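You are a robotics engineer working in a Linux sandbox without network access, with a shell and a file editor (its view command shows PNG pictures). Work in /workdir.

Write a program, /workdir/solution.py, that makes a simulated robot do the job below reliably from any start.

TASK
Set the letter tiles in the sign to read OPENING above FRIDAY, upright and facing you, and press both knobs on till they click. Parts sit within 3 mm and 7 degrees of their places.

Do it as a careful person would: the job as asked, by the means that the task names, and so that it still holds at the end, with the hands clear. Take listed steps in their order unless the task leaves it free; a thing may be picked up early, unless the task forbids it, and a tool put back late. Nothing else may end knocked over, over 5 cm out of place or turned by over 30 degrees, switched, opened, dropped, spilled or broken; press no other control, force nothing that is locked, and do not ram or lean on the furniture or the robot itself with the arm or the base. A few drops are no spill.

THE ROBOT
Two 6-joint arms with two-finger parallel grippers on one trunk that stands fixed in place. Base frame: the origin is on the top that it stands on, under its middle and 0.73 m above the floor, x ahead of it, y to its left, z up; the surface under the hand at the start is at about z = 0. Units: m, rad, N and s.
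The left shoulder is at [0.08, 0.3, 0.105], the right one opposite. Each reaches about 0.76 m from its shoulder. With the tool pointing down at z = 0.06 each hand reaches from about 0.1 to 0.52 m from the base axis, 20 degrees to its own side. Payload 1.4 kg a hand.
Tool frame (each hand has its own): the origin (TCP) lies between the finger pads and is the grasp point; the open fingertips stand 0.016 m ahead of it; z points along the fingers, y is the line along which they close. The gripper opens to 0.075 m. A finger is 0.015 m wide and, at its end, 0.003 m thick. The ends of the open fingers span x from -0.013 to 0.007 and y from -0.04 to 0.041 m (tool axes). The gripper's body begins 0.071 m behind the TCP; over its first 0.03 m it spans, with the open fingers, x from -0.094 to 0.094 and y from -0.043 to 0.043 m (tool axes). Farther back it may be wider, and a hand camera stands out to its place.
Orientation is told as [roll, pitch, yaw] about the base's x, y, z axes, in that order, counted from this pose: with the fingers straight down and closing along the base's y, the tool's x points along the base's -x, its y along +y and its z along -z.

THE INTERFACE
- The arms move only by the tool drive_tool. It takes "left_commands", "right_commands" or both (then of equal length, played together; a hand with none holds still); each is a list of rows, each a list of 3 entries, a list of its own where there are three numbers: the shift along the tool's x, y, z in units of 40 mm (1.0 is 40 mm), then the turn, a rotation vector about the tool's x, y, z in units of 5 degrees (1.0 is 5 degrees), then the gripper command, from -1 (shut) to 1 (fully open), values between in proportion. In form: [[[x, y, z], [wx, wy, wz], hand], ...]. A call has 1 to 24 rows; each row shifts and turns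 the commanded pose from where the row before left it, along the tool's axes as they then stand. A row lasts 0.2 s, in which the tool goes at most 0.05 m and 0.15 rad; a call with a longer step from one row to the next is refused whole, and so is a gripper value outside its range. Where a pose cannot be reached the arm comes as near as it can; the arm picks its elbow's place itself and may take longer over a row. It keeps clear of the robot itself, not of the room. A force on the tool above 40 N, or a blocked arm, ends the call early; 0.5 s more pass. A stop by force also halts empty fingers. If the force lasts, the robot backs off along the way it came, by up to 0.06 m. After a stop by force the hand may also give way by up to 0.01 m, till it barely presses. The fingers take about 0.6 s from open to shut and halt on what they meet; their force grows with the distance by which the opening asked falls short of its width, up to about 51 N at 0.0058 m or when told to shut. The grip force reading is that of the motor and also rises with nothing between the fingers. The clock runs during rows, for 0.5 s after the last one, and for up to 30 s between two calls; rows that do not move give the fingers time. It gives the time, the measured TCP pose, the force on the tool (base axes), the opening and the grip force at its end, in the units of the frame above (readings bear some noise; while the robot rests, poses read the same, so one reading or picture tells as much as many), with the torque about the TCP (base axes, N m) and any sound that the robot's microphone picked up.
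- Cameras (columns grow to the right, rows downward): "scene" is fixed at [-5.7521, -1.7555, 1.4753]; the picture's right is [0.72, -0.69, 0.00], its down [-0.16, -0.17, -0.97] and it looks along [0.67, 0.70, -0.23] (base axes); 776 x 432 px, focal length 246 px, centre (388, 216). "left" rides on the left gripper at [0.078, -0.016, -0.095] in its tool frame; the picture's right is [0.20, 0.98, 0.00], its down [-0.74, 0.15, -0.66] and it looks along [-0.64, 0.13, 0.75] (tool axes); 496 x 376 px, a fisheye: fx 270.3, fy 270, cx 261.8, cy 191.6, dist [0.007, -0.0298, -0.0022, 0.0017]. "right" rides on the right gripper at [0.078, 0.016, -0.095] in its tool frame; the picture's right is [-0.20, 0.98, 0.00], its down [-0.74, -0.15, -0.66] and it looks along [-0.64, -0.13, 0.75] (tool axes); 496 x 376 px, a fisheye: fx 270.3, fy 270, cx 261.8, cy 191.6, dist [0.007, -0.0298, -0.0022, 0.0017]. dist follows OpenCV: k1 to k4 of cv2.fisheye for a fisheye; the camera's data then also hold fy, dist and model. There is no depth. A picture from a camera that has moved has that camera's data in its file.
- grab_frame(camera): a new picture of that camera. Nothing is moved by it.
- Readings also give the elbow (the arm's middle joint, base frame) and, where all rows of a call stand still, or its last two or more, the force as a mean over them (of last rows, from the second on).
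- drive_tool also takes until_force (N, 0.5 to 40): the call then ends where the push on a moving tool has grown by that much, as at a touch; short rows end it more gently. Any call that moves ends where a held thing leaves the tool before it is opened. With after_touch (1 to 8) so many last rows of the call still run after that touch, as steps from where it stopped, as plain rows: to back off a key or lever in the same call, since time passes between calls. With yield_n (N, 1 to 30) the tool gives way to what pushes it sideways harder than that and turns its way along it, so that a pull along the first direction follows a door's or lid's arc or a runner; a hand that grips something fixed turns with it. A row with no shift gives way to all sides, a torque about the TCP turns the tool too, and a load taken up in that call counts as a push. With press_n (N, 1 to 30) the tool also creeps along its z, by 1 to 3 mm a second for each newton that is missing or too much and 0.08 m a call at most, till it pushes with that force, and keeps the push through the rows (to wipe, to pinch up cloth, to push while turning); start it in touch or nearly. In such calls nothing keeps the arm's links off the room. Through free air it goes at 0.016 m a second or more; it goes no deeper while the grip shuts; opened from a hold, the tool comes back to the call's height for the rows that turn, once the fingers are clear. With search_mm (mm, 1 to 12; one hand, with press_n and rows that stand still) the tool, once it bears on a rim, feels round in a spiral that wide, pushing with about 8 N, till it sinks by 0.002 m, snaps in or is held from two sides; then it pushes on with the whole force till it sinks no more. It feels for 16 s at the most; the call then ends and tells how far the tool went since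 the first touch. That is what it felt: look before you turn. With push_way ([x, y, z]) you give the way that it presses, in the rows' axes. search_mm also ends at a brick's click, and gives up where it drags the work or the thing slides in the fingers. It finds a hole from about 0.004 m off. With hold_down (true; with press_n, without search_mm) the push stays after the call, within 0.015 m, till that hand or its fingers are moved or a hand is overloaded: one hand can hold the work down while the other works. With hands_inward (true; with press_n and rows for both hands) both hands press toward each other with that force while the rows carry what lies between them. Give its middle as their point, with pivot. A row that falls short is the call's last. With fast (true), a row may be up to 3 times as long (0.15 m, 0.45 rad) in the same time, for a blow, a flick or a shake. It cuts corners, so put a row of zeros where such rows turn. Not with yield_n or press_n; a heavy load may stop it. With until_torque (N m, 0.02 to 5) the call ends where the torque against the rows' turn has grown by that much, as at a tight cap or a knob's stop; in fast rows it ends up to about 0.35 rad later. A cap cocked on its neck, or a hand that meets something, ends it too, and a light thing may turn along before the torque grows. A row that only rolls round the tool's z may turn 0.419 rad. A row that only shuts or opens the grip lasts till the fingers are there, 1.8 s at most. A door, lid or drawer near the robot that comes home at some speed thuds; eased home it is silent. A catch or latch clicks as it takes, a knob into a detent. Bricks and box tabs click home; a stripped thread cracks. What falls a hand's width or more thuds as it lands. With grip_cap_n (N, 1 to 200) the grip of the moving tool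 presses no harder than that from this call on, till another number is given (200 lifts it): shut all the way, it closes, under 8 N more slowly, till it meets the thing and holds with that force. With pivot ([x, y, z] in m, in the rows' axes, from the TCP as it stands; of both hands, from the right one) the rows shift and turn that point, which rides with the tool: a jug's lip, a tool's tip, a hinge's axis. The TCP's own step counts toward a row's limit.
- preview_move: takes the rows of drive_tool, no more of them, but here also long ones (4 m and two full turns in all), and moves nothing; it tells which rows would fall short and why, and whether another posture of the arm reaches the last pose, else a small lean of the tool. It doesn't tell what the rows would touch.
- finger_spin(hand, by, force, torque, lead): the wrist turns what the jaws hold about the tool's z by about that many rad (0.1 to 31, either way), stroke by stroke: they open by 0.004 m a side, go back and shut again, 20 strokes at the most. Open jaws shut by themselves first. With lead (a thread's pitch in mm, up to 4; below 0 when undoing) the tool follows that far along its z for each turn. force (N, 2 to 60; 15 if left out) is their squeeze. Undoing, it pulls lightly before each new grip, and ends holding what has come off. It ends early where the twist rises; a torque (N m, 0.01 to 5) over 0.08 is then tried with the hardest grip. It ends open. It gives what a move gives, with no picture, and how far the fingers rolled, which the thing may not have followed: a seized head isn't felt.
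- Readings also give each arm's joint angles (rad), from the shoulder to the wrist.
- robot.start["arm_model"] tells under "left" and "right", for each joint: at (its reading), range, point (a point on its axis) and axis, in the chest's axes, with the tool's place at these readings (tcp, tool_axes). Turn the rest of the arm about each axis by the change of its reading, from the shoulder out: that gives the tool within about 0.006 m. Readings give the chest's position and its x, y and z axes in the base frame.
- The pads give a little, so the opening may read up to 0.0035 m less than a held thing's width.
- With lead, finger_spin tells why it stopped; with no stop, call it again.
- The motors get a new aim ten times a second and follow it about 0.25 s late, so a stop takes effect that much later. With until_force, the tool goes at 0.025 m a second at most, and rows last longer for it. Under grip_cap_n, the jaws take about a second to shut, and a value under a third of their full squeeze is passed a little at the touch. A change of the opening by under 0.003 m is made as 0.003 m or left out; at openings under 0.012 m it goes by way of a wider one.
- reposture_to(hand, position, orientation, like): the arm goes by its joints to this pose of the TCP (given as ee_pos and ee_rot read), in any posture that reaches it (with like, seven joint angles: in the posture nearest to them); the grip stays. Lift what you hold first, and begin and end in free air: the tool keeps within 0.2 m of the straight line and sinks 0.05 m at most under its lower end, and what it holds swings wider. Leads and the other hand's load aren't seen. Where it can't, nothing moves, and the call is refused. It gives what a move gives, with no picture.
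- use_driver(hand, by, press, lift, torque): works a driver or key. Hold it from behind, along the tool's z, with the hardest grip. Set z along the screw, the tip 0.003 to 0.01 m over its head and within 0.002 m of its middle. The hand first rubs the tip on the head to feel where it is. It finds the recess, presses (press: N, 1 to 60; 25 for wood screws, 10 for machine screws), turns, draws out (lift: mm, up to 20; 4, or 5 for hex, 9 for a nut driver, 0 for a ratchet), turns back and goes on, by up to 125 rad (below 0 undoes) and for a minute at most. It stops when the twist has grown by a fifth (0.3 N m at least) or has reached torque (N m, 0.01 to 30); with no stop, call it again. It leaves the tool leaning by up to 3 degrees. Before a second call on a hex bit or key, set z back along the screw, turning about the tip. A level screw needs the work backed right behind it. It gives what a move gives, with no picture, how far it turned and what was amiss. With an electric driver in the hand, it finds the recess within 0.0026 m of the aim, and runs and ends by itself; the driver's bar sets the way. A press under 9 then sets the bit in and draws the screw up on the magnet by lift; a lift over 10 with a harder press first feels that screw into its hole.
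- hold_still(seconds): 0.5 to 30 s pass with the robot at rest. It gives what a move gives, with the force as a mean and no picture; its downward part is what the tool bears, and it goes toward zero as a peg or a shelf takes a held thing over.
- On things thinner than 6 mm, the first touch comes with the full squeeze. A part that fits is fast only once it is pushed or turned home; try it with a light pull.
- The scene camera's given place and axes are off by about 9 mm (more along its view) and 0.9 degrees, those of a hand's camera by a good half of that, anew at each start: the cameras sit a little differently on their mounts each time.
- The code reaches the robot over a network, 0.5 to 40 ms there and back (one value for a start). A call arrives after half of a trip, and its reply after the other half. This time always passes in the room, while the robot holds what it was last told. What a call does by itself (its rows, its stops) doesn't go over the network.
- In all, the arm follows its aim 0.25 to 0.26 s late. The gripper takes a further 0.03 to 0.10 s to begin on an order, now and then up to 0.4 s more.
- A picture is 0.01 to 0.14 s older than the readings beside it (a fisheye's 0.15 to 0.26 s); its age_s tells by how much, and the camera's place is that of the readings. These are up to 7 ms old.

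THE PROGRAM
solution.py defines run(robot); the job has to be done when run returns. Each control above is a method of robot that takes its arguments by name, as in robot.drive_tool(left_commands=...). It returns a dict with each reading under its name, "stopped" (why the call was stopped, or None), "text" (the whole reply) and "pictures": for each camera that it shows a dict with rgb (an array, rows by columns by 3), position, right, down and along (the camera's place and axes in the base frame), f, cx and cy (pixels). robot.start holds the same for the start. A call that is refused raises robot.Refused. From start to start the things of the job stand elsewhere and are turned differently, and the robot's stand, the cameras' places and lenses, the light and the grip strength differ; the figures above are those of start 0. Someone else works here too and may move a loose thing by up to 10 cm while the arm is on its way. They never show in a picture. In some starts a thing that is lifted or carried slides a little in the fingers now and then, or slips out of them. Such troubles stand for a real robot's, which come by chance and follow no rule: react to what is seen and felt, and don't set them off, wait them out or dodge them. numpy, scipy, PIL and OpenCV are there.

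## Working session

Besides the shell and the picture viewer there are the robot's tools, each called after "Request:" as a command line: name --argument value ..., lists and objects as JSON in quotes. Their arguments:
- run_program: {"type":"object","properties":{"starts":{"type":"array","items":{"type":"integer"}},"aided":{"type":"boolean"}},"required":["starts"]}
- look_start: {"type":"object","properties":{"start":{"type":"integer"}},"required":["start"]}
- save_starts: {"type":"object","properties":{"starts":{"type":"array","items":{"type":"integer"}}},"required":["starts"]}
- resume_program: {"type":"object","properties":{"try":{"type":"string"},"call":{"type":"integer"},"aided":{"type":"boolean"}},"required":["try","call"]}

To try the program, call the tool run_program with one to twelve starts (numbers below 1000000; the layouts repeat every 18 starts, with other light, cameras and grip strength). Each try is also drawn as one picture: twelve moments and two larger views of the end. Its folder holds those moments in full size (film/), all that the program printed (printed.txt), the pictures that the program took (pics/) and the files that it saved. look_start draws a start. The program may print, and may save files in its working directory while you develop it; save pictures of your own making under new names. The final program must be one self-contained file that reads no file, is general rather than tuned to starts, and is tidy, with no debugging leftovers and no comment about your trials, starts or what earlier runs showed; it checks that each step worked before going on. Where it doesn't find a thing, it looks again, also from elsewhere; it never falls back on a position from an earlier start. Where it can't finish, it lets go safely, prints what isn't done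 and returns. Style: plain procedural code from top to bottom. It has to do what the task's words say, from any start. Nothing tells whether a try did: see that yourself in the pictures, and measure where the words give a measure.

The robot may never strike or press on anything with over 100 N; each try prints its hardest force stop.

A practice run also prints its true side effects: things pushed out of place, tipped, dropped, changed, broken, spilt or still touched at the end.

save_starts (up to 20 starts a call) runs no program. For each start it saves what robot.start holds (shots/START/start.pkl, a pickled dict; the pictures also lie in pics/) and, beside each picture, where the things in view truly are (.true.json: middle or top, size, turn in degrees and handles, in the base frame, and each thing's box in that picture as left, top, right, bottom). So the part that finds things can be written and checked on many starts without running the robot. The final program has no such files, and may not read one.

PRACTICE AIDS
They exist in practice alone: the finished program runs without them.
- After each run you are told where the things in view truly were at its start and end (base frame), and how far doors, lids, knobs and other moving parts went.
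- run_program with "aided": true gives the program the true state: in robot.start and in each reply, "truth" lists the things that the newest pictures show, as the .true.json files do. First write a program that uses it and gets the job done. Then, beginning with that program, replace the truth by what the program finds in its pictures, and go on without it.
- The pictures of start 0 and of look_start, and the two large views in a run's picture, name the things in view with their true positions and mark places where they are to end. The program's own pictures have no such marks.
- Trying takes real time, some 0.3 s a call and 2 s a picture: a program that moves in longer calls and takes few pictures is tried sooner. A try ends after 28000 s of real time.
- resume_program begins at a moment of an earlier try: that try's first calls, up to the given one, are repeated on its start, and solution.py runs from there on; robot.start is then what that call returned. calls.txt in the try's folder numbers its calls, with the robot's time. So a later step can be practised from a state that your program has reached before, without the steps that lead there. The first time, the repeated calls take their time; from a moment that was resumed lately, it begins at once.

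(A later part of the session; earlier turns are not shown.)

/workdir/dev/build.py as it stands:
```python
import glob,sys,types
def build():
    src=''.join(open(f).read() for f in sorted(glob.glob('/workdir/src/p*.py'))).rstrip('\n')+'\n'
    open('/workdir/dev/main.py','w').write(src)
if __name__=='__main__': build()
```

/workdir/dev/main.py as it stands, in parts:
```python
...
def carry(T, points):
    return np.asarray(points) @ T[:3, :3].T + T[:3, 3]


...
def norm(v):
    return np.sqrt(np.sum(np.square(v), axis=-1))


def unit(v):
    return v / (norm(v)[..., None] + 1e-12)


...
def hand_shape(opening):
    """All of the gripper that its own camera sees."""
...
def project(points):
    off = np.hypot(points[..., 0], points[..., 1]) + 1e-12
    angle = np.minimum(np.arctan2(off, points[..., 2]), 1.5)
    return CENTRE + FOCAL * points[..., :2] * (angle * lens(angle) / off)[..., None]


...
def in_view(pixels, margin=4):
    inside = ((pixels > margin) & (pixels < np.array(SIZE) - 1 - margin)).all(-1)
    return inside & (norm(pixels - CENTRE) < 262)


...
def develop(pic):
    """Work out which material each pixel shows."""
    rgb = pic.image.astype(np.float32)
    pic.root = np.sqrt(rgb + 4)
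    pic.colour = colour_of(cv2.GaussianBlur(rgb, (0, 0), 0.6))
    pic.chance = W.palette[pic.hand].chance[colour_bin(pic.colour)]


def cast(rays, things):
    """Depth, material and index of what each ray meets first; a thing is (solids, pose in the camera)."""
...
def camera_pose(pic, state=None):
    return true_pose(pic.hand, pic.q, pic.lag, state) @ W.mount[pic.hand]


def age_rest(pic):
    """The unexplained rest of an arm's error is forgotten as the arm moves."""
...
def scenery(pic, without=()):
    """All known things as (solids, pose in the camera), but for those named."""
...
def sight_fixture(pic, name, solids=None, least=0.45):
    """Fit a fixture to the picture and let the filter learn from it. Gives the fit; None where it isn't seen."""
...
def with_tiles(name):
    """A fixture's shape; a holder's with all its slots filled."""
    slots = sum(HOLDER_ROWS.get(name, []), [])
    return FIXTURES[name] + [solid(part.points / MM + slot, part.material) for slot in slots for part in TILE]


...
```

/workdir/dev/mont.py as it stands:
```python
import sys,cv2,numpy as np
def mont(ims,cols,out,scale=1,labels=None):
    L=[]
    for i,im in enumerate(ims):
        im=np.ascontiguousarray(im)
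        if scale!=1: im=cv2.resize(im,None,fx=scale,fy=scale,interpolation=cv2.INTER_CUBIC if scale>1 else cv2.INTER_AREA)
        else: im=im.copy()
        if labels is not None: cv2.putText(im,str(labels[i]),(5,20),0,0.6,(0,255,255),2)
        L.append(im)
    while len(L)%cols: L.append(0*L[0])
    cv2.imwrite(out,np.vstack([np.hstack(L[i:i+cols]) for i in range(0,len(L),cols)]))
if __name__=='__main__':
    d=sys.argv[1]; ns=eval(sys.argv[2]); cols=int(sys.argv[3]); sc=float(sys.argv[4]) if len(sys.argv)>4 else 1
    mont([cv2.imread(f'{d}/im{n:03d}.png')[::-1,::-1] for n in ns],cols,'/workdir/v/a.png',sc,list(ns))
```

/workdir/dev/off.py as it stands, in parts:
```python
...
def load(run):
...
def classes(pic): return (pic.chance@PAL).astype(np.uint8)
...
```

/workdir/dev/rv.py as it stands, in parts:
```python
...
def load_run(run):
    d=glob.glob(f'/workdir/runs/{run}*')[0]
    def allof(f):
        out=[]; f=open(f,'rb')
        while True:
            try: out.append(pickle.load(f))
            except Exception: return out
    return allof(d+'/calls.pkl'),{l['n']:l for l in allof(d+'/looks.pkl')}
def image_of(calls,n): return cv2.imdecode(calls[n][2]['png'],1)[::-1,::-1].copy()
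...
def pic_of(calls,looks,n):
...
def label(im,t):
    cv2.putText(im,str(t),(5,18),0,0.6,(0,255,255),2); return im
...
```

```bash
cd /workdir; cat src/p8_plan.py src/p9_tiles.py src/pz_run.py; cat dev/rv.py dev/t20.py dev/t21.py
```

```text
# ---------------------------------------------------------------- planning the tiles' ways

PICK_OPENING = 25 * MM
GRIPS = [(way, lean) for way in (1, -1) for lean in (0, 10, 20, 30, 40)]


def make_seats():
    W.seats = [Record(fixture=name, place=np.array(slot) * MM, wall=wall * MM, name=f"{name} {r + 1}.{i + 1}")
               for name, rows, wall in [("sign", SIGN_ROWS, SIGN_WALL)] + [(h, HOLDER_ROWS[h], HOLDER_WALL) for h in SIDE]
               for r, row in enumerate(rows) for i, slot in enumerate(row)]
    for seat, letter in zip(W.seats, "".join(WORDS) + " " * 14):
        seat.letter = letter


def occupant(seat):
    return next((part for part in W.parts if part.where == "seated" and part.seat is seat), None)


def neighbours(seat):
    return [part for part in W.parts if part.where == "seated" and part.seat.fixture == seat.fixture
            and 0 < norm(part.seat.place - seat.place) < 0.056]


def face_grip(way, lean):
    """The tool in a tile's frame, gripping its faces near the top and heading to its left (1) or right (-1)."""
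    depth, lean = 25 * MM, lean * DEG
    aside = depth * (math.tan(lean) - math.tan(43 * DEG - lean)) / 2
    return tool_pose((0, way * aside, TILE_TALL - depth), way * math.pi / 2, lean) @ shift(0, 0, -0.016)


def seat_column(hand, S, grip, heights, slack=2 * DEG):
    return column(hand, S @ grip, S[:3, 3], S[:3, 1], heights, slack)


def tilt_between(A, B):
    return norm(rotvec(A[:3, :3].T @ B[:3, :3]))


def access_cost(hand, seat, grip):
    """How awkward it is to hold a tile in this slot by this grip, with all other slots filled; inf if it can't be."""
    key = (hand, seat.name, grip)
    if key not in W.costs:
        W.costs[key] = math.inf
        S, G = seat_pose(seat), face_grip(*grip)
        poses = seat_column(hand, S, G, [0, seat.wall + 0.008, 0.045, 0.078], 3 * DEG)
        tilts = [tilt_between(S @ G, T) / DEG for T in poses]
        if len(poses) >= 3 and tilts[0] < (1 if seat.fixture == "sign" else 7) and tilts[1] < (3 if seat.fixture == "sign" else 11):
            tiles = [part for part in W.parts if part.shape is TILE and part.where == "seated"]
            others = [part_block(Record(shape=TILE), seat_pose(other)) for other in W.seats if other is not seat]
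            room, balls = obstacles(hand, tiles, others), hand_balls(hand, PICK_OPENING)
            clear = min(arm_gap(room, hand, joints_for(hand, T), balls) for T in poses)
            if clear > 3 * MM:
                slack = spare(joints_for(hand, poses[1])) / DEG
                W.costs[key] = (0.03 * tilts[1] + 0.004 * tilts[-1] + 0.3 * (4 - len(poses)) + 0.02 * max(0, 10 - slack) + 0.05 * max(0, 7 - clear / MM)
                                + 0.00015 * (grip[1] - 12) ** 2)
    return W.costs[key]


def best_hop(source, target):
    """The cheapest way to carry a tile from one slot to another: cost, hand and grip."""
    return min(((1 + access_cost(hand, source, grip) + access_cost(hand, target, grip), hand, grip)
                for hand in SIDE for grip in GRIPS), key=lambda hop: hop[0])


def best_way(source, target, free):
    """The cheapest chain of slots from source to target over free ones: cost and the slots after the source."""
    ways, waiting = [(0.0, [source])], [seat for seat in free if seat is not target] + [target]
    while True:
        trials = [(cost + hop_cost(way[-1], seat), way + [seat]) for cost, way in ways for seat in waiting]
        cost, way = min(trials, key=lambda trial: trial[0])
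        if cost == math.inf or way[-1] is target:
            return cost, way[1:]
        ways.append((cost, way))
        waiting = [seat for seat in waiting if seat is not way[-1]]


def hop_cost(source, target):
    key = (source.name, target.name)
    if key not in W.costs:
        W.costs[key] = best_hop(source, target)[0]
    return W.costs[key]


def is_done(tile):
    return tile.where == "seated" and tile.seat.letter == tile.letter


def pairing(tiles, free):
    """The cheapest way for each tile to a free slot of its letter."""
    targets = [seat for seat in free if seat.fixture == "sign"]
    ways = [[best_way(tile.seat, seat, free) if seat.letter == tile.letter else (math.inf, []) for seat in targets]
            for tile in tiles]
    costs = np.array([[min(cost, 20) for cost, _ in row] for row in ways]).reshape(len(tiles), len(targets))
    return [(costs[i, j], tiles[i], ways[i][j][1]) for i, j in zip(*linear_sum_assignment(costs))]


def next_hop():
    """The tile to carry next and its next slot: the one whose move leaves the cheapest rest."""
    tiles = [part for part in W.parts if part.shape is TILE and part.letter and part.where == "seated" and not is_done(part)]
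    free = [seat for seat in W.seats if not occupant(seat)]
    best = (math.inf, None, None)
    for cost, tile, way in pairing(tiles, free):
        if cost < 20:
            rest = pairing([other for other in tiles if other is not tile], [s for s in free if s is not way[-1]] + [tile.seat])
            urge = 30 * (tile.seat.fixture == "sign") + 0.05 * cost + 0.05 * (way[-1].place[0] > 0)
            urge += best_hop(([tile.seat] + way)[-2], way[-1])[2][0] * way[-1].place[1]
            best = min(best, (cost + sum(trial[0] for trial in rest) - urge, tile, way[0]), key=lambda trial: trial[0])
    return best[1:]


# ---------------------------------------------------------------- carrying tiles

GRIP_SLACK = np.array([3 * DEG, 3 * DEG, 3 * DEG, 2 * MM, 1 * MM, 1.5 * MM])
SLOT_SLACK = np.array([2.5 * DEG, 2 * DEG, 1.5 * DEG, 0.6 * MM, 0.6 * MM, 1.5 * MM])


def lose(part):
    part.pose = tool_now(part.where) @ part.pose
    part.where = "lost"


def rise_heights(first, last):
    return np.linspace(first, last, 2 + int(abs(last - first) / 0.018))


def look_at(hand, name):
    pic = look(hand)
    if not sees(pic, name):
        raise Trouble(f"the {name} fixture is not seen where it was")
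    return pic


def pick_tile(hand, tile, grip):
    """Take a tile out of its slot by its faces."""
    def grip_poses(heights):
        S = seat_pose(seat) @ shift(carry(tile.pose, (0, 0, 0.05))[0] * 0.5, tile.pose[1, 3], 0)
        poses = seat_column(hand, S, face_grip(*grip), heights)
        if not poses:
            raise Trouble(f"the {hand} arm does not reach {tile.name}")
        return poses

    seat = tile.seat
    park(OTHER[hand])
    W.grip[hand] = PICK_OPENING
    travel(hand, joints_or_trouble(hand, grip_poses(rise_heights(0, 0.045))[-1]))
    seen = sight_seated(look_at(hand, seat.fixture), tile)
    note("pick", hand, tile.name, (inv(grip_poses([0.045])[-1]) @ tool_now(hand))[:3, 3] / MM, seen.good, seen.support, log6(tile.pose)[:3] / DEG)
    follow(hand, grip_poses(rise_heights(0, 0.032))[::-1])
    seen = sight_seated(look_at(hand, seat.fixture), tile)
    for _ in range(3):
        off = (inv(grip_poses([0])[0]) @ tool_now(hand))[:3, 3]
        note("pick", hand, tile.name, off / MM, seen.good, seen.support)
        if (np.abs(off) < np.array([3.5, 2, 3]) * MM).all():
            break
        nudge(hand, np.eye(4), grip_poses([0])[0], GRIP_SLACK)
    set_grip(hand, SHUT)
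    if not 5 * MM < W.opening[hand] < 12 * MM:
        set_grip(hand, PICK_OPENING)
        raise Trouble(f"{tile.name} is not gripped")
    tile.pose = tile.gripped = clamped(inv(tool_now(hand)) @ seat_pose(seat) @ shift(0, tile.pose[1, 3], 0))
    tile.where = hand
    look(hand)
    loosen(seat.fixture)
    follow(hand, seat_column(hand, seat_pose(seat), inv(tile.pose), rise_heights(0.012, 0.08)), rest=0)


def loosen(name):
    """A holder that was touched may have shifted a little."""
    at = FIXTURE_AT[name]
    W.cov[at, at] += np.diag([1 * MM, 1 * MM, 0.4 * DEG]) ** 2 * (0.1 if name == "sign" else 1)


def clamped(pose):
    """A tile's pose in the tool, laid flat between the fingers."""
    normal = pose[:3, 0]
    R = rot(np.cross(normal, (0, math.copysign(1, normal[1]), 0))) @ pose[:3, :3]
    return frame(R, pose[:3, 3] * (1, 0, 1))


def seat_tile(hand, tile, seat):
    """Set the tile in the hand down in a slot, and let go."""
    def poses_at(heights, aside=0.0):
        poses = seat_column(hand, seat_pose(seat) @ shift(0, aside, 0), inv(tile.pose), heights)
        if not poses:
            raise Trouble(f"the {hand} arm does not reach slot {seat.name}")
        return poses

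    def offset():
        return log6(inv(seat_pose(seat)) @ tool_now(hand) @ tile.pose)

    def aim(height, learn=True):
        nudge(hand, tile.pose, poses_at([height])[0] @ tile.pose, SLOT_SLACK, learn)
        note("  aimed", offset()[3:] / MM, offset()[:3] / DEG, W.reply[hand + "_wrist_force"])

    def check():
        pic = look_at(hand, seat.fixture)
        off = offset()
        note("seat", hand, tile.name, seat.name, off[3:] / MM, off[:3] / DEG, pic.held.good, pic.fits[seat.fixture].good, *pic.note)

    beside = [np.sign(seat.place[1] - other.seat.place[1]) for other in neighbours(seat)]
    aside = 2 * MM * sum(beside)
    travel(hand, joints_or_trouble(hand, poses_at(rise_heights(0, 0.078), aside)[-1]))
    check()
    if beside and offset()[5] > TILE_TALL:
        follow(hand, poses_at([0.058, 0.07], aside)[::-1])
        if offset()[5] > TILE_TALL - 2.5 * MM:
            raise Trouble(f"{tile.name} does not pass its neighbours")
    follow(hand, poses_at(rise_heights(seat.wall + 0.005, min(0.06, offset()[5] - 0.012)), aside / 2)[::-1])
    for _ in range(10):
        check()
        for _ in range(3):
            off = offset()
            if abs(off[3]) + abs(off[2]) * 0.022 < 1.1 * MM and abs(off[4]) < 0.9 * MM and off[5] < seat.wall + 6 * MM:
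                break
            aim(seat.wall + 0.003)
        aim(seat.wall - 0.005, False)
        if offset()[5] < seat.wall - 2.5 * MM:
            break
        aim(seat.wall + 0.003, False)
    else:
        raise Trouble(f"{tile.name} does not go into slot {seat.name}")
    for depth in (1, 4, 8):
        aim(-depth * MM, False)
        if offset()[5] < 3 * MM:
            break
    check()
    if offset()[5] > seat.wall - 5 * MM:
        raise Trouble(f"{tile.name} is not down in slot {seat.name}")
    grip = inv(tile.pose)
    tile.where, tile.seat, tile.pose = "seated", seat, np.eye(4)
    set_grip(hand, PICK_OPENING - 2 * MM, 2)
    loosen(seat.fixture)
    follow(hand, seat_column(hand, seat_pose(seat), grip, rise_heights(0.012, 0.045)))
    seen = sight_seated(look(hand), tile, 2)
    note("left", tile.name, log6(tile.pose)[3:] / MM, log6(tile.pose)[:3] / DEG, seen.good)


def set_tiles():
    troubles = 0
    for _ in range(40):
        try:
            if not any(held(hand) for hand in SIDE):
                tile, seat = next_hop()
                if tile is None:
                    return
                cost, hand, grip = best_hop(tile.seat, seat)
                print(f"{tile.name}: {tile.seat.name} to {seat.name} with the {hand} hand", grip, round(cost, 2))
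                pick_tile(hand, tile, grip)
            seat_tile(hand, tile, seat)
            troubles = 0
        except Trouble as trouble:
            print("TROUBLE", trouble)
            troubles += 1
            look(hand)
            withdraw(hand)
            look(hand)
            if tile.where == "lost":
                points = np.array([tile.pose[:3, 3] * (1, 1, 0) + (x, y, 0.01) for x in (-0.05, 0.05) for y in (-0.05, 0.05)])
                look_from(*best_view(points, UP, np.zeros(4), [hand])[:2])
            if troubles > 2:
                if held(hand):
                    return
                tile.where = "lost"


def note(*a):
    pass


# ---------------------------------------------------------------- the job

def begin(robot):
    vars(W).clear()
    W.robot, W.q, W.opening, W.mount, W.costs, W.merit = robot, {}, {}, {}, {}, {}
    W.parts, W.found, W.adrift = [], set(), set(SIDE)
    take_reply(robot.start)
    W.command = {hand: W.q[hand].copy() for hand in SIDE}
    W.grip = {hand: 0.075 for hand in SIDE}
    W.friction = {hand: np.array([FRICTION, FRICTION]) for hand in SIDE}
    reset_filter()
    make_seats()


def run(robot):
    begin(robot)
    rise_from_start()
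    survey()
    W.parts = [Record(name="spare tile", shape=TILE, where="seated", seat=seat, pose=np.eye(4), letter=None, votes=0, views=0)
               for seat in W.seats if seat.fixture != "sign"]
    for hand in SIDE:
        read_tiles(hand)
    give_letters()
    note("letters", "".join(tile.letter or "-" for tile in W.parts), np.array([(tile.votes / tile.views).max() for tile in W.parts]))
    set_tiles()
"""Review a live run."""
from off import *
import glob
def load_run(run):
    d=glob.glob(f'/workdir/runs/{run}*')[0]
    def allof(f):
        out=[]; f=open(f,'rb')
        while True:
            try: out.append(pickle.load(f))
            except Exception: return out
    return allof(d+'/calls.pkl'),{l['n']:l for l in allof(d+'/looks.pkl')}
def image_of(calls,n): return cv2.imdecode(calls[n][2]['png'],1)[::-1,::-1].copy()
_pal={}
def pic_of(calls,looks,n):
    l=looks[n]; make_seats()
    if id(calls) not in _pal:
        first=min(looks)
        _pal[id(calls)]={h:make_palette([image_of(calls,k) for k in range(first) if calls[k][0]=='grab_frame' and calls[k][1]['camera']==h]) for h in SIDE}
    W.palette=_pal[id(calls)]
    W.state,W.cov,W.mount,W.found=l['state'].copy(),l['cov'].astype(float),l['mount'],set(l['found'])
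    W.posture={h:l['q'] for h in SIDE}
    seats={s.name:s for s in W.seats}
    W.parts=[Record(name=a,shape=TILE if t else KNOB,where=w,seat=seats.get(s),pose=p.copy()) for a,t,w,s,p in l['parts']]
    pic=Record(hand=l['hand'],image=image_of(calls,n),q=l['q'],lag=l['lag'],opening=l['opening'],gripper=hand_shape(l['opening']),camera=l['camera'],n=n)
    develop(pic); return pic
def label(im,t):
    cv2.putText(im,str(t),(5,18),0,0.6,(0,255,255),2); return im
def overlay(pic,scale=1):
    th=scenery(pic); return label(draw(pic,th[1:],scale,th[:1]),pic.n)
if __name__=='__main__':
    calls,looks=load_run(sys.argv[1]); ims=[]
    mode=sys.argv[3] if len(sys.argv)>3 else 'o'
    for n in eval(sys.argv[2]):
        if n not in looks: ims.append(label(image_of(calls,n)[...,::-1].copy(),n)); continue
        pic=pic_of(calls,looks,n)
        if 'r' in mode: ims.append(label((255*(pic.image[...,::-1]/255.)**0.8).astype(np.uint8),n))
        if 'o' in mode: ims.append(overlay(pic))
        if 'c' in mode: ims.append(classes(pic))
    cols=3 if len(ims)!=4 else 2
    while len(ims)%cols: ims.append(ims[0]*0)
    cv2.imwrite('/tmp/v.png',np.vstack([np.hstack(ims[i:i+cols]) for i in range(0,len(ims),cols)]))
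from rv import *
np.set_printoptions(precision=1,floatmode='fixed',sign=' ')
def truth_sign(looks):
    for l in looks.values():
        for t in l['truth'] or []:
            if t['name'] in('sign','sign base','letter sign'): return t
SY={0:-.2,8:-.2,9:-.2,12:-.2,13:-.2,10:-.15,6:.2,15:.2,1:0,14:0,16:0,17:0}
def sign_true(run):
    L=int(run.split('start')[1])%18
    return np.array([0.21 if L==12 else 0.31,SY.get(L,-0.1),0])
if __name__=='__main__':
  for run in sys.argv[1:]:
    calls,looks=load_run(run); rows=[]; key=None
    print(run,{t['name']:(t['centre'],t['size'],t.get('foot_top_z')) for l in looks.values() for t in l['truth'] or [] if 'letter' not in t['name'] and 'knob' not in t['name'] and 'holder' not in t['name']})
    def flush():
        if rows:
            r=np.array(rows); print(key,len(r),'at',r[-1,3:6],'err',np.median(r[:,:3],0),'sd',r[:,:3].std(0),'yaw',np.median(r[:,6]).round(1))
    for n in sorted(looks):
        l=looks[n]; hp=[p for p in l['parts'] if p[2]==l['hand']]
        if not hp:
            flush(); rows=[]; continue
        W.state=l['state']; P=inv(fixture_pose('sign'))@true_pose(l['hand'],l['q'],l['lag'])@hp[0][4]; c=carry(P,(0,0,0.033))
        ts=[t for t in l['truth'] or [] if t['name']==f'letter {hp[0][0][-1].lower()} tile']
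        if not ts or abs(c[0])>0.045 or abs(c[1])>0.17 or c[2]>0.125: continue
        t=min(ts,key=lambda t:norm(np.array(t['centre'])-sign_true(run)-c))
        if not rows: key=(n,hp[0][0],l['hand'],'way',int(np.sign(hp[0][4][1,0])))
        rows.append(np.r_[(c-(np.array(t['centre'])-sign_true(run)))/MM,c/MM,np.degrees(np.arctan2(P[1,0],P[0,0]))-t['yaw']-90])
    flush()
from t20 import *
def hops_of(run):
    calls,looks=load_run(run); ns=sorted(looks); H=[]; make_seats(); seats={s.name:s for s in W.seats}
    for i,n in enumerate(ns):
        l=looks[n]; k=[j for j,p in enumerate(l['parts']) if p[2]==l['hand']]
        if not k: continue
        k=k[0]; before=looks[ns[i-1]]
        if before['parts'][k][2]=='seated':
            W.state=before['state']; p=before['parts'][k]; S=seat_pose(seats[p[3]]); T=true_pose(l['hand'],l['q'],l['lag'])
            H.append(Record(run=run,k=k,name=p[0],hand=l['hand'],pre=ns[i-2:i],post=n,source=p[3],g0=clamped(inv(T)@S),g1=clamped(inv(T)@S@shift(0,p[4][1,3],0)),looks=[]))
        else: H[-1].looks.append(n)
    return calls,looks,H
def err(run,l,name,pose,tool=None):
    P=inv(fixture_pose('sign'))@(true_pose(l['hand'],l['q'],l['lag']) if tool is None else tool)@pose; c=carry(P,(0,0,0.033))
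    ts=[t for t in l['truth'] or [] if t['name']==f'letter {name[-1].lower()} tile']
    if not ts or abs(c[0])>0.045 or abs(c[1])>0.17 or c[2]>0.175: return None
    t=min(ts,key=lambda t:norm(np.array(t['centre'])-sign_true(run)-c))
    e=(c-(np.array(t['centre'])-sign_true(run)))/MM; e[1]*=np.sign(P[1,:3]@pose[0,:3])
    return np.r_[e,t.get('tilt',0)-math.degrees(math.acos(min(1,P[2,2])))]
RUNS14=[f'014_start{s}' for s in (36,37,38,39,41,42,44,45,46,48,51,52)]
if __name__=='__main__':
  for run in RUNS14:
    calls,looks,H=hops_of(run); out=[]; A=[]
    for h in H:
        E=[]
        for n in h.looks[:3]:
            W.state=looks[n]['state']; e=[err(run,looks[n],h.name,g) for g in (h.g0,h.g1,looks[n]['parts'][h.k][4])]
            if e[0] is not None: E.append(e)
        if E:
            e=np.mean(E,0); A.append(e)
            if np.abs(e[0]).max()>2.6: out.append(f'{h.post}{h.hand[0]} {h.source} {e[0]}')
    A=np.array(A); print(run,'med',*[np.median(A[:,j,:3],0) for j in range(3)],'sd',*[A[:,j,:3].std(0) for j in range(3)]); print('    ',*out)
```

```bash
cd /workdir; ls start0 start0/pics shots | head -60; python3 - <<'E'
import json,glob
for f in sorted(glob.glob('shots/0/pics/*.true.json')+glob.glob('shots/0/*.true.json'))[:1]:
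    d=json.load(open(f)); print(f)
    for t in (d if isinstance(d,list) else d.get('things',d)):
        if 'letter' not in str(t.get('name','')): print(t)
E
ls runs | tail -30; cat dev/off.py dev/both.sh
```

```text
shots:
0
1
10
100
11
12
13
14
15
16
18
19
2
20
22
24
3
35
4
5
6
7
8
9

start0:
pics

start0/pics:
000_left.json
000_left.png
000_right.json
000_right.png
000_scene.json
000_scene.png
shots/0/pics/000_left.true.json
{'name': 'sign knob', 'centre': [0.464, 0.139, 0.012], 'size': [0.026, 0.025, 0.036], 'yaw': -102.0, 'tilt': 84, 'foot_top_z': [-0.002, 0.026], 'box': [81, 138, 108, 177]}
{'name': 'sign knob', 'centre': [0.225, -0.204, 0.012], 'size': [0.026, 0.025, 0.036], 'yaw': -161.0, 'tilt': 84, 'foot_top_z': [-0.002, 0.026]}
{'name': 'tile holder', 'centre': [0.221, 0.089, 0.026], 'size': [0.22, 0.11, 0.052], 'yaw': -115.0, 'tilt': 0, 'foot_top_z': [0.0, 0.052], 'box': [8, -99, 208, 51]}
{'name': 'tile holder', 'centre': [0.37, -0.549, 0.026], 'size': [0.22, 0.11, 0.052], 'yaw': -117.0, 'tilt': 0, 'foot_top_z': [0.0, 0.052]}
{'name': 'sign drawing', 'centre': [0.642, 0.112, 0.133], 'size': [0.42, 0.193, 0.265], 'yaw': -87.0, 'tilt': 0, 'foot_top_z': [0.0, 0.265], 'box': [-32, 184, 260, 476]}
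007_start9
008_start10
008_start11
008_start12
008_start13
008_start14
008_start15
008_start16
008_start35
008_start4
009_start25
009_start40
010_start14
011_start12
012_start0
012_start1
012_start2
013_start12
014_start36
014_start37
014_start38
014_start39
014_start41
014_start42
014_start44
014_start45
014_start46
014_start48
014_start51
014_start52
import sys,json,time,pickle; sys.path.insert(0,'/workdir/dev')
import build; build.build()
import main
from main import *
from mont import mont
np.set_printoptions(suppress=True,precision=3,linewidth=220)
RUNS={**{s:f'007_start{s}' for s in (0,1,2,3,5,6,7,8,9)},**{s%18:f'008_start{s}' for s in (4,10,11,12,13,14,15,16,35)}}
RUNS=dict(sorted(RUNS.items()))
def load(run):
    P=[];T={}
    for l in open(f'/workdir/runs/{run}/log.jsonl'):
        d=json.loads(l)
        if d['kind']=='move': last=d
        if d['kind']!='pic': continue
        h=d['h']; q=inverse(h,read_pose(d['r'],h)); c=d['cam']
        C=frame(np.array([-np.array(c['right']),-np.array(c['down']),c['along']]).T,c['position'])
        P.append(Record(hand=h,n=d['n'],tag=d['tag'],q=q,lag=inverse(h,np.array(last['cmd'][h]))-q,opening=d['r'][h+'_opening'],gripper=hand_shape(d['r'][h+'_opening']),
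            image=cv2.imread(f'/workdir/runs/{run}/im{d["n"]:03d}.png')[::-1,::-1,::-1].copy(),mount=inv(read_pose(d['r'],h))@C))
        for t in d['truth'] or []: T[(t['name'],tuple(np.round(t['centre'],2)))]=t
    return P,list(T.values())
def draw(pic,things,scale=2,others=(),gamma=0.8):
    im=cv2.resize((255*(pic.image[...,::-1]/255.)**gamma).astype(np.uint8),None,fx=scale,fy=scale,interpolation=cv2.INTER_CUBIC)
    for k,(s,M) in enumerate(things):
        E=outline(s,M,[t for j,t in enumerate(things) if j!=k]+list(others))
        for p,e in zip(project(carry(M,E.points)),E.before!=E.after):
            cv2.circle(im,tuple(np.round(((p+0.5)*scale-0.5)*4).astype(int)),3,(0,255,0) if e else (255,0,255),-1,cv2.LINE_AA,2)
    return im
PAL=np.array([(110,130,110),(40,40,40),(60,50,110),(0,220,255),(80,150,230),(255,255,255),(0,60,140),(0,0,255)],float)
def classes(pic): return (pic.chance@PAL).astype(np.uint8)
def restore(s):
    P,T=load(RUNS[s]); W.state,W.cov,W.mount,W.found=pickle.load(open(f'/tmp/sv{s}.pkl','rb')); W.parts=[]; W.posture={h:np.zeros(6) for h in SIDE}
    W.palette={h:make_palette([p.image for p in P if p.hand==h]) for h in SIDE}
    for p in P: develop(p)
    return P,T
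export OMP_NUM_THREADS=1 OPENBLAS_NUM_THREADS=1
(python3 $1 "range(0,9)" > /tmp/a.txt 2>&1 & sleep 1; python3 $1 "range(9,18)" > /tmp/b.txt 2>&1; wait); cat /tmp/a.txt /tmp/b.txt
```

View /workdir/start0/pics/000_left.png

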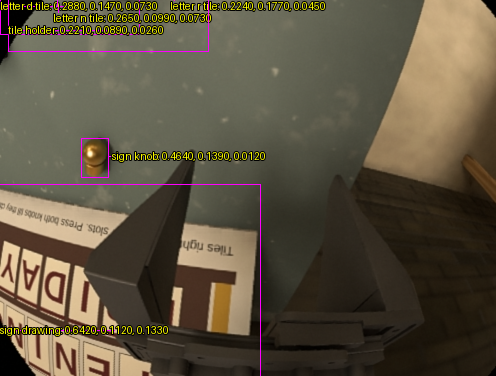

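```bash
cd /workdir/dev; cat t5.py; cat > t22.py <<'E'
from rv import *
ims=[]
for s in (36,37,38,39,41,42,44,45,46,48,51,52):
    calls,looks=load_run(f'014_start{s}'); first=min(looks); pic0=pic_of(calls,looks,first)
    L=[]
    for n,c in enumerate(calls):
        if c[0]=='grab_frame':
            for t in c[2].get('truth') or []:
                if t['name']=='sign knob' and 'box' in t:
                    b=t['box']
                    if b[0]>30 and b[2]<466 and b[1]>30 and b[3]<280: L.append((b[2]-b[0]+b[3]-b[1],n,b,t['centre']))
    L.sort(reverse=True)
    for _,n,b,c in (L[:1]+L[len(L)//2:len(L)//2+1]):
        pic=Record(hand=calls[n][1]['camera'],image=image_of(calls,n)); develop(pic)
        cx,cy=495-(b[0]+b[2])//2,375-(b[1]+b[3])//2
        a=cv2.getRectSubPix(pic.image[...,::-1].copy(),(80,80),(cx,cy)); k=cv2.getRectSubPix(classes(pic),(80,80),(cx,cy))
        ims.append(label(cv2.resize(np.hstack([a,k]),None,fx=2,fy=2,interpolation=cv2.INTER_CUBIC),f'{s} {n}'))
    print(s,sorted({tuple(l[3]) for l in L}))
cv2.imwrite('/tmp/v.png',np.vstack([np.hstack(ims[i:i+4]) for i in range(0,len(ims)//4*4,4)]))
E
python3 t22.py
```

```text
from off import *
def survey(s):
    P,T=load(RUNS[s]); W.found=set(); W.parts=[]; W.mount={}; W.merit={}; reset_filter()
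    W.palette={h:make_palette([p.image for p in P if p.hand==h]) for h in SIDE}
    for p in P: develop(p)
    g=[calibrate_mount(h,P) for h in SIDE]
    find_fixture('sign',P,vote_volume(P))
    for p in showing(P,'sign'): age_rest(p); sight_fixture(p,'sign')
    V=vote_volume(P)
    for h in SIDE: find_fixture(h,P,vote_volume([p for p in P if p.hand==h]))
    for n in ('drawing','carton'): find_fixture(n,P,V)
    return P,T,g
if __name__=='__main__':
  for s in eval(sys.argv[1]):
    t=time.time(); P,T,g=survey(s)
    out=[]
    for n in FIXTURES:
        x=W.state[FIXTURE_AT[n]]*[1e3,1e3,57.3]; e=''
        for k in T:
            if k['name'] in('tile holder','sign drawing','letter carton') and norm(np.array(k['centre'][:2])*1e3-x[:2])<80: e='err'+str((x-[k['centre'][0]*1e3,k['centre'][1]*1e3,k['yaw']+90]).round().astype(int))
        out.append(f'{n} {x.round().astype(int)} {W.merit[n]:.2f} {e}')
    print(s,np.round(g,2),' | '.join(out),f'{time.time()-t:.0f}s',flush=True)
    pickle.dump((W.state,W.cov,W.mount,W.found),open(f'/tmp/sv{s}.pkl','wb'))
36 []
37 []
38 []
39 []
41 []
42 []
44 []
45 []
46 []
48 []
51 []
52 []Traceback (most recent call last):
  File "/workdir/dev/t22.py", line 19, in <module>
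    cv2.imwrite('/tmp/v.png',np.vstack([np.hstack(ims[i:i+4]) for i in range(0,len(ims)//4*4,4)]))
                             ~~~~~~~~~^^^^^^^^^^^^^^^^^^^^^^^^^^^^^^^^^^^^^^^^^^^^^^^^^^^^^^^^^^^
    return _nx.concatenate(arrs, 0, dtype=dtype, casting=casting)
           ~~~~~~~~~~~~~~~^^^^^^^^^^^^^^^^^^^^^^^^^^^^^^^^^^^^^^^
ValueError: need at least one array to concatenate
```

View /tmp/v.png

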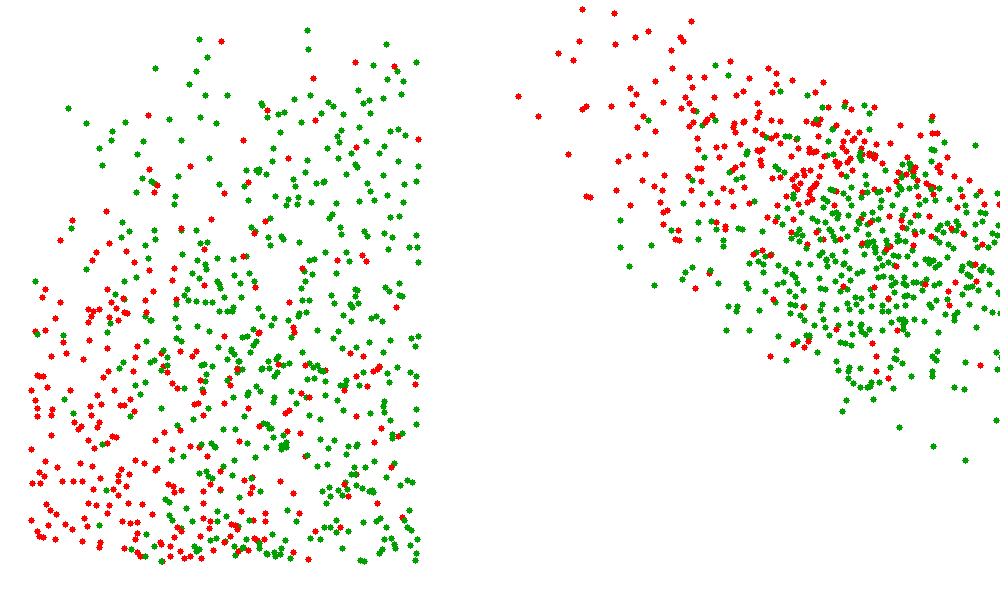

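```bash
cd /workdir/dev; cat > t22.py <<'E'
from rv import *
def survey_pics(run):
    calls,looks=load_run(run); first=min(looks); pic_of(calls,looks,first); P=[]; K={}
    cmd=None
    for n,c in enumerate(calls[:first]):
        if c[0]=='drive_tool': last=c[2]
        if c[0]=='grab_frame':
            h=c[1]['camera']; q=np.delete(last[h+'_joint angles'],2)
            p=Record(hand=h,image=image_of(calls,n),q=q,lag=np.zeros(6),opening=last[h+'_opening'],gripper=hand_shape(last[h+'_opening']),n=n); develop(p); P.append(p)
            for t in c[2].get('truth') or []:
                if t['name']=='sign knob': K[tuple(np.round(t['centre'],2))]=t
    for p in P:
        age_rest(p)
        for name in ('sign','left','right'): sight_fixture(p,name,with_tiles(name))
        p.camera=camera_pose(p)
    return P,list(K.values())
if __name__=='__main__':
  ims=[]
  for s in (36,37,38,39,41,42,44,45,46,48,51,52):
    P,K=survey_pics(f'014_start{s}')
    for t in K:
        L=[]
        for p in P:
            at=carry(inv(p.camera),t['centre']); px=project(at)
            if in_view(px,30) and cast(unit(at)[None],scenery(p))[0][0]>norm(at)-0.02: L.append((norm(at),p.n,px,p))
        L.sort(key=lambda v:v[0]); print(s,t['centre'],t['yaw'],t['tilt'],len(L),[round(l[0],2) for l in L])
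        for _,n,px,pic in L[:1]:
            a=cv2.getRectSubPix(pic.image[...,::-1].copy(),(80,80),tuple(px)); k=cv2.getRectSubPix(classes(pic),(80,80),tuple(px))
            ims.append(label(cv2.resize(np.hstack([a,k]),None,fx=2,fy=2,interpolation=cv2.INTER_CUBIC),f'{s} {n}'))
  cv2.imwrite('/tmp/v.png',np.vstack([np.hstack(ims[i:i+4]) for i in range(0,len(ims)//4*4,4)]))
E
python3 t22.py
```

```text
36 [0.464, 0.139, 0.012] -102.0 84 7 [np.float64(0.4), np.float64(0.4), np.float64(0.44), np.float64(0.45), np.float64(0.45), np.float64(0.48), np.float64(0.6)]
36 [0.225, -0.204, 0.012] -161.0 84 7 [np.float64(0.3), np.float64(0.3), np.float64(0.3), np.float64(0.31), np.float64(0.46), np.float64(0.5), np.float64(0.53)]
37 [0.427, 0.009, 0.012] -77.0 84 11 [np.float64(0.43), np.float64(0.43), np.float64(0.45), np.float64(0.45), np.float64(0.46), np.float64(0.46), np.float64(0.48), np.float64(0.48), np.float64(0.49), np.float64(0.5), np.float64(0.52)]
37 [0.237, -0.364, 0.012] -68.0 84 6 [np.float64(0.29), np.float64(0.29), np.float64(0.3), np.float64(0.33), np.float64(0.61), np.float64(0.68)]
38 [0.334, 0.43, 0.012] -45.0 84 6 [np.float64(0.32), np.float64(0.34), np.float64(0.35), np.float64(0.36), np.float64(0.36), np.float64(0.37)]
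38 [0.461, -0.396, 0.012] 41.0 84 10 [np.float64(0.37), np.float64(0.37), np.float64(0.41), np.float64(0.42), np.float64(0.43), np.float64(0.46), np.float64(0.71), np.float64(0.73), np.float64(0.78), np.float64(0.78)]
39 [0.44, 0.229, 0.012] -144.0 84 8 [np.float64(0.36), np.float64(0.38), np.float64(0.41), np.float64(0.41), np.float64(0.42), np.float64(0.43), np.float64(0.58), np.float64(0.58)]
39 [0.443, -0.408, 0.012] -93.0 84 11 [np.float64(0.38), np.float64(0.38), np.float64(0.41), np.float64(0.42), np.float64(0.43), np.float64(0.43), np.float64(0.46), np.float64(0.71), np.float64(0.72), np.float64(0.78), np.float64(0.78)]
41 [0.375, -0.611, 0.012] -100.0 84 6 [np.float64(0.41), np.float64(0.42), np.float64(0.46), np.float64(0.47), np.float64(0.48), np.float64(0.5)]
41 [0.223, -0.024, 0.012] -122.0 84 9 [np.float64(0.33), np.float64(0.33), np.float64(0.34), np.float64(0.35), np.float64(0.36), np.float64(0.37), np.float64(0.38), np.float64(0.38), np.float64(0.39)]
42 [0.414, 0.401, 0.012] 21.0 84 7 [np.float64(0.37), np.float64(0.4), np.float64(0.42), np.float64(0.42), np.float64(0.68), np.float64(0.71), np.float64(0.75)]
42 [0.417, 0.173, 0.012] 41.0 84 7 [np.float64(0.37), np.float64(0.37), np.float64(0.41), np.float64(0.41), np.float64(0.42), np.float64(0.52), np.float64(0.53)]
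44 [0.338, 0.294, 0.012] -133.0 84 9 [np.float64(0.3), np.float64(0.33), np.float64(0.33), np.float64(0.33), np.float64(0.33), np.float64(0.35), np.float64(0.57), np.float64(0.62), np.float64(0.64)]
44 [0.352, -0.641, 0.012] -84.0 84 0 []
45 [0.224, -0.115, 0.012] 44.0 84 6 [np.float64(0.29), np.float64(0.31), np.float64(0.31), np.float64(0.38), np.float64(0.39), np.float64(0.43)]
45 [0.377, -0.319, 0.012] 20.0 84 0 []
46 [0.429, 0.025, 0.012] 14.0 84 9 [np.float64(0.4), np.float64(0.43), np.float64(0.43), np.float64(0.44), np.float64(0.45), np.float64(0.46), np.float64(0.47), np.float64(0.47), np.float64(0.49)]
46 [0.398, -0.255, 0.012] 114.0 84 2 [np.float64(0.33), np.float64(0.57)]
48 [0.213, 0.315, 0.012] 16.0 84 6 [np.float64(0.28), np.float64(0.28), np.float64(0.3), np.float64(0.31), np.float64(0.56), np.float64(0.63)]
48 [0.324, -0.438, 0.012] 101.0 84 9 [np.float64(0.31), np.float64(0.33), np.float64(0.35), np.float64(0.35), np.float64(0.36), np.float64(0.37), np.float64(0.39), np.float64(0.7), np.float64(0.77)]
51 [0.445, 0.213, 0.012] -138.0 84 7 [np.float64(0.37), np.float64(0.38), np.float64(0.42), np.float64(0.43), np.float64(0.56), np.float64(0.56), np.float64(0.61)]
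51 [0.472, -0.062, 0.012] -108.0 84 10 [np.float64(0.42), np.float64(0.43), np.float64(0.46), np.float64(0.47), np.float64(0.48), np.float64(0.5), np.float64(0.5), np.float64(0.51), np.float64(0.54), np.float64(0.56)]
52 [0.344, 0.497, 0.012] -140.0 84 7 [np.float64(0.34), np.float64(0.34), np.float64(0.37), np.float64(0.37), np.float64(0.38), np.float64(0.39), np.float64(0.41)]
52 [0.313, 0.008, 0.024] -5.0 84 10 [np.float64(0.35), np.float64(0.36), np.float64(0.36), np.float64(0.37), np.float64(0.39), np.float64(0.4), np.float64(0.41), np.float64(0.41), np.float64(0.42), np.float64(0.42)]
```

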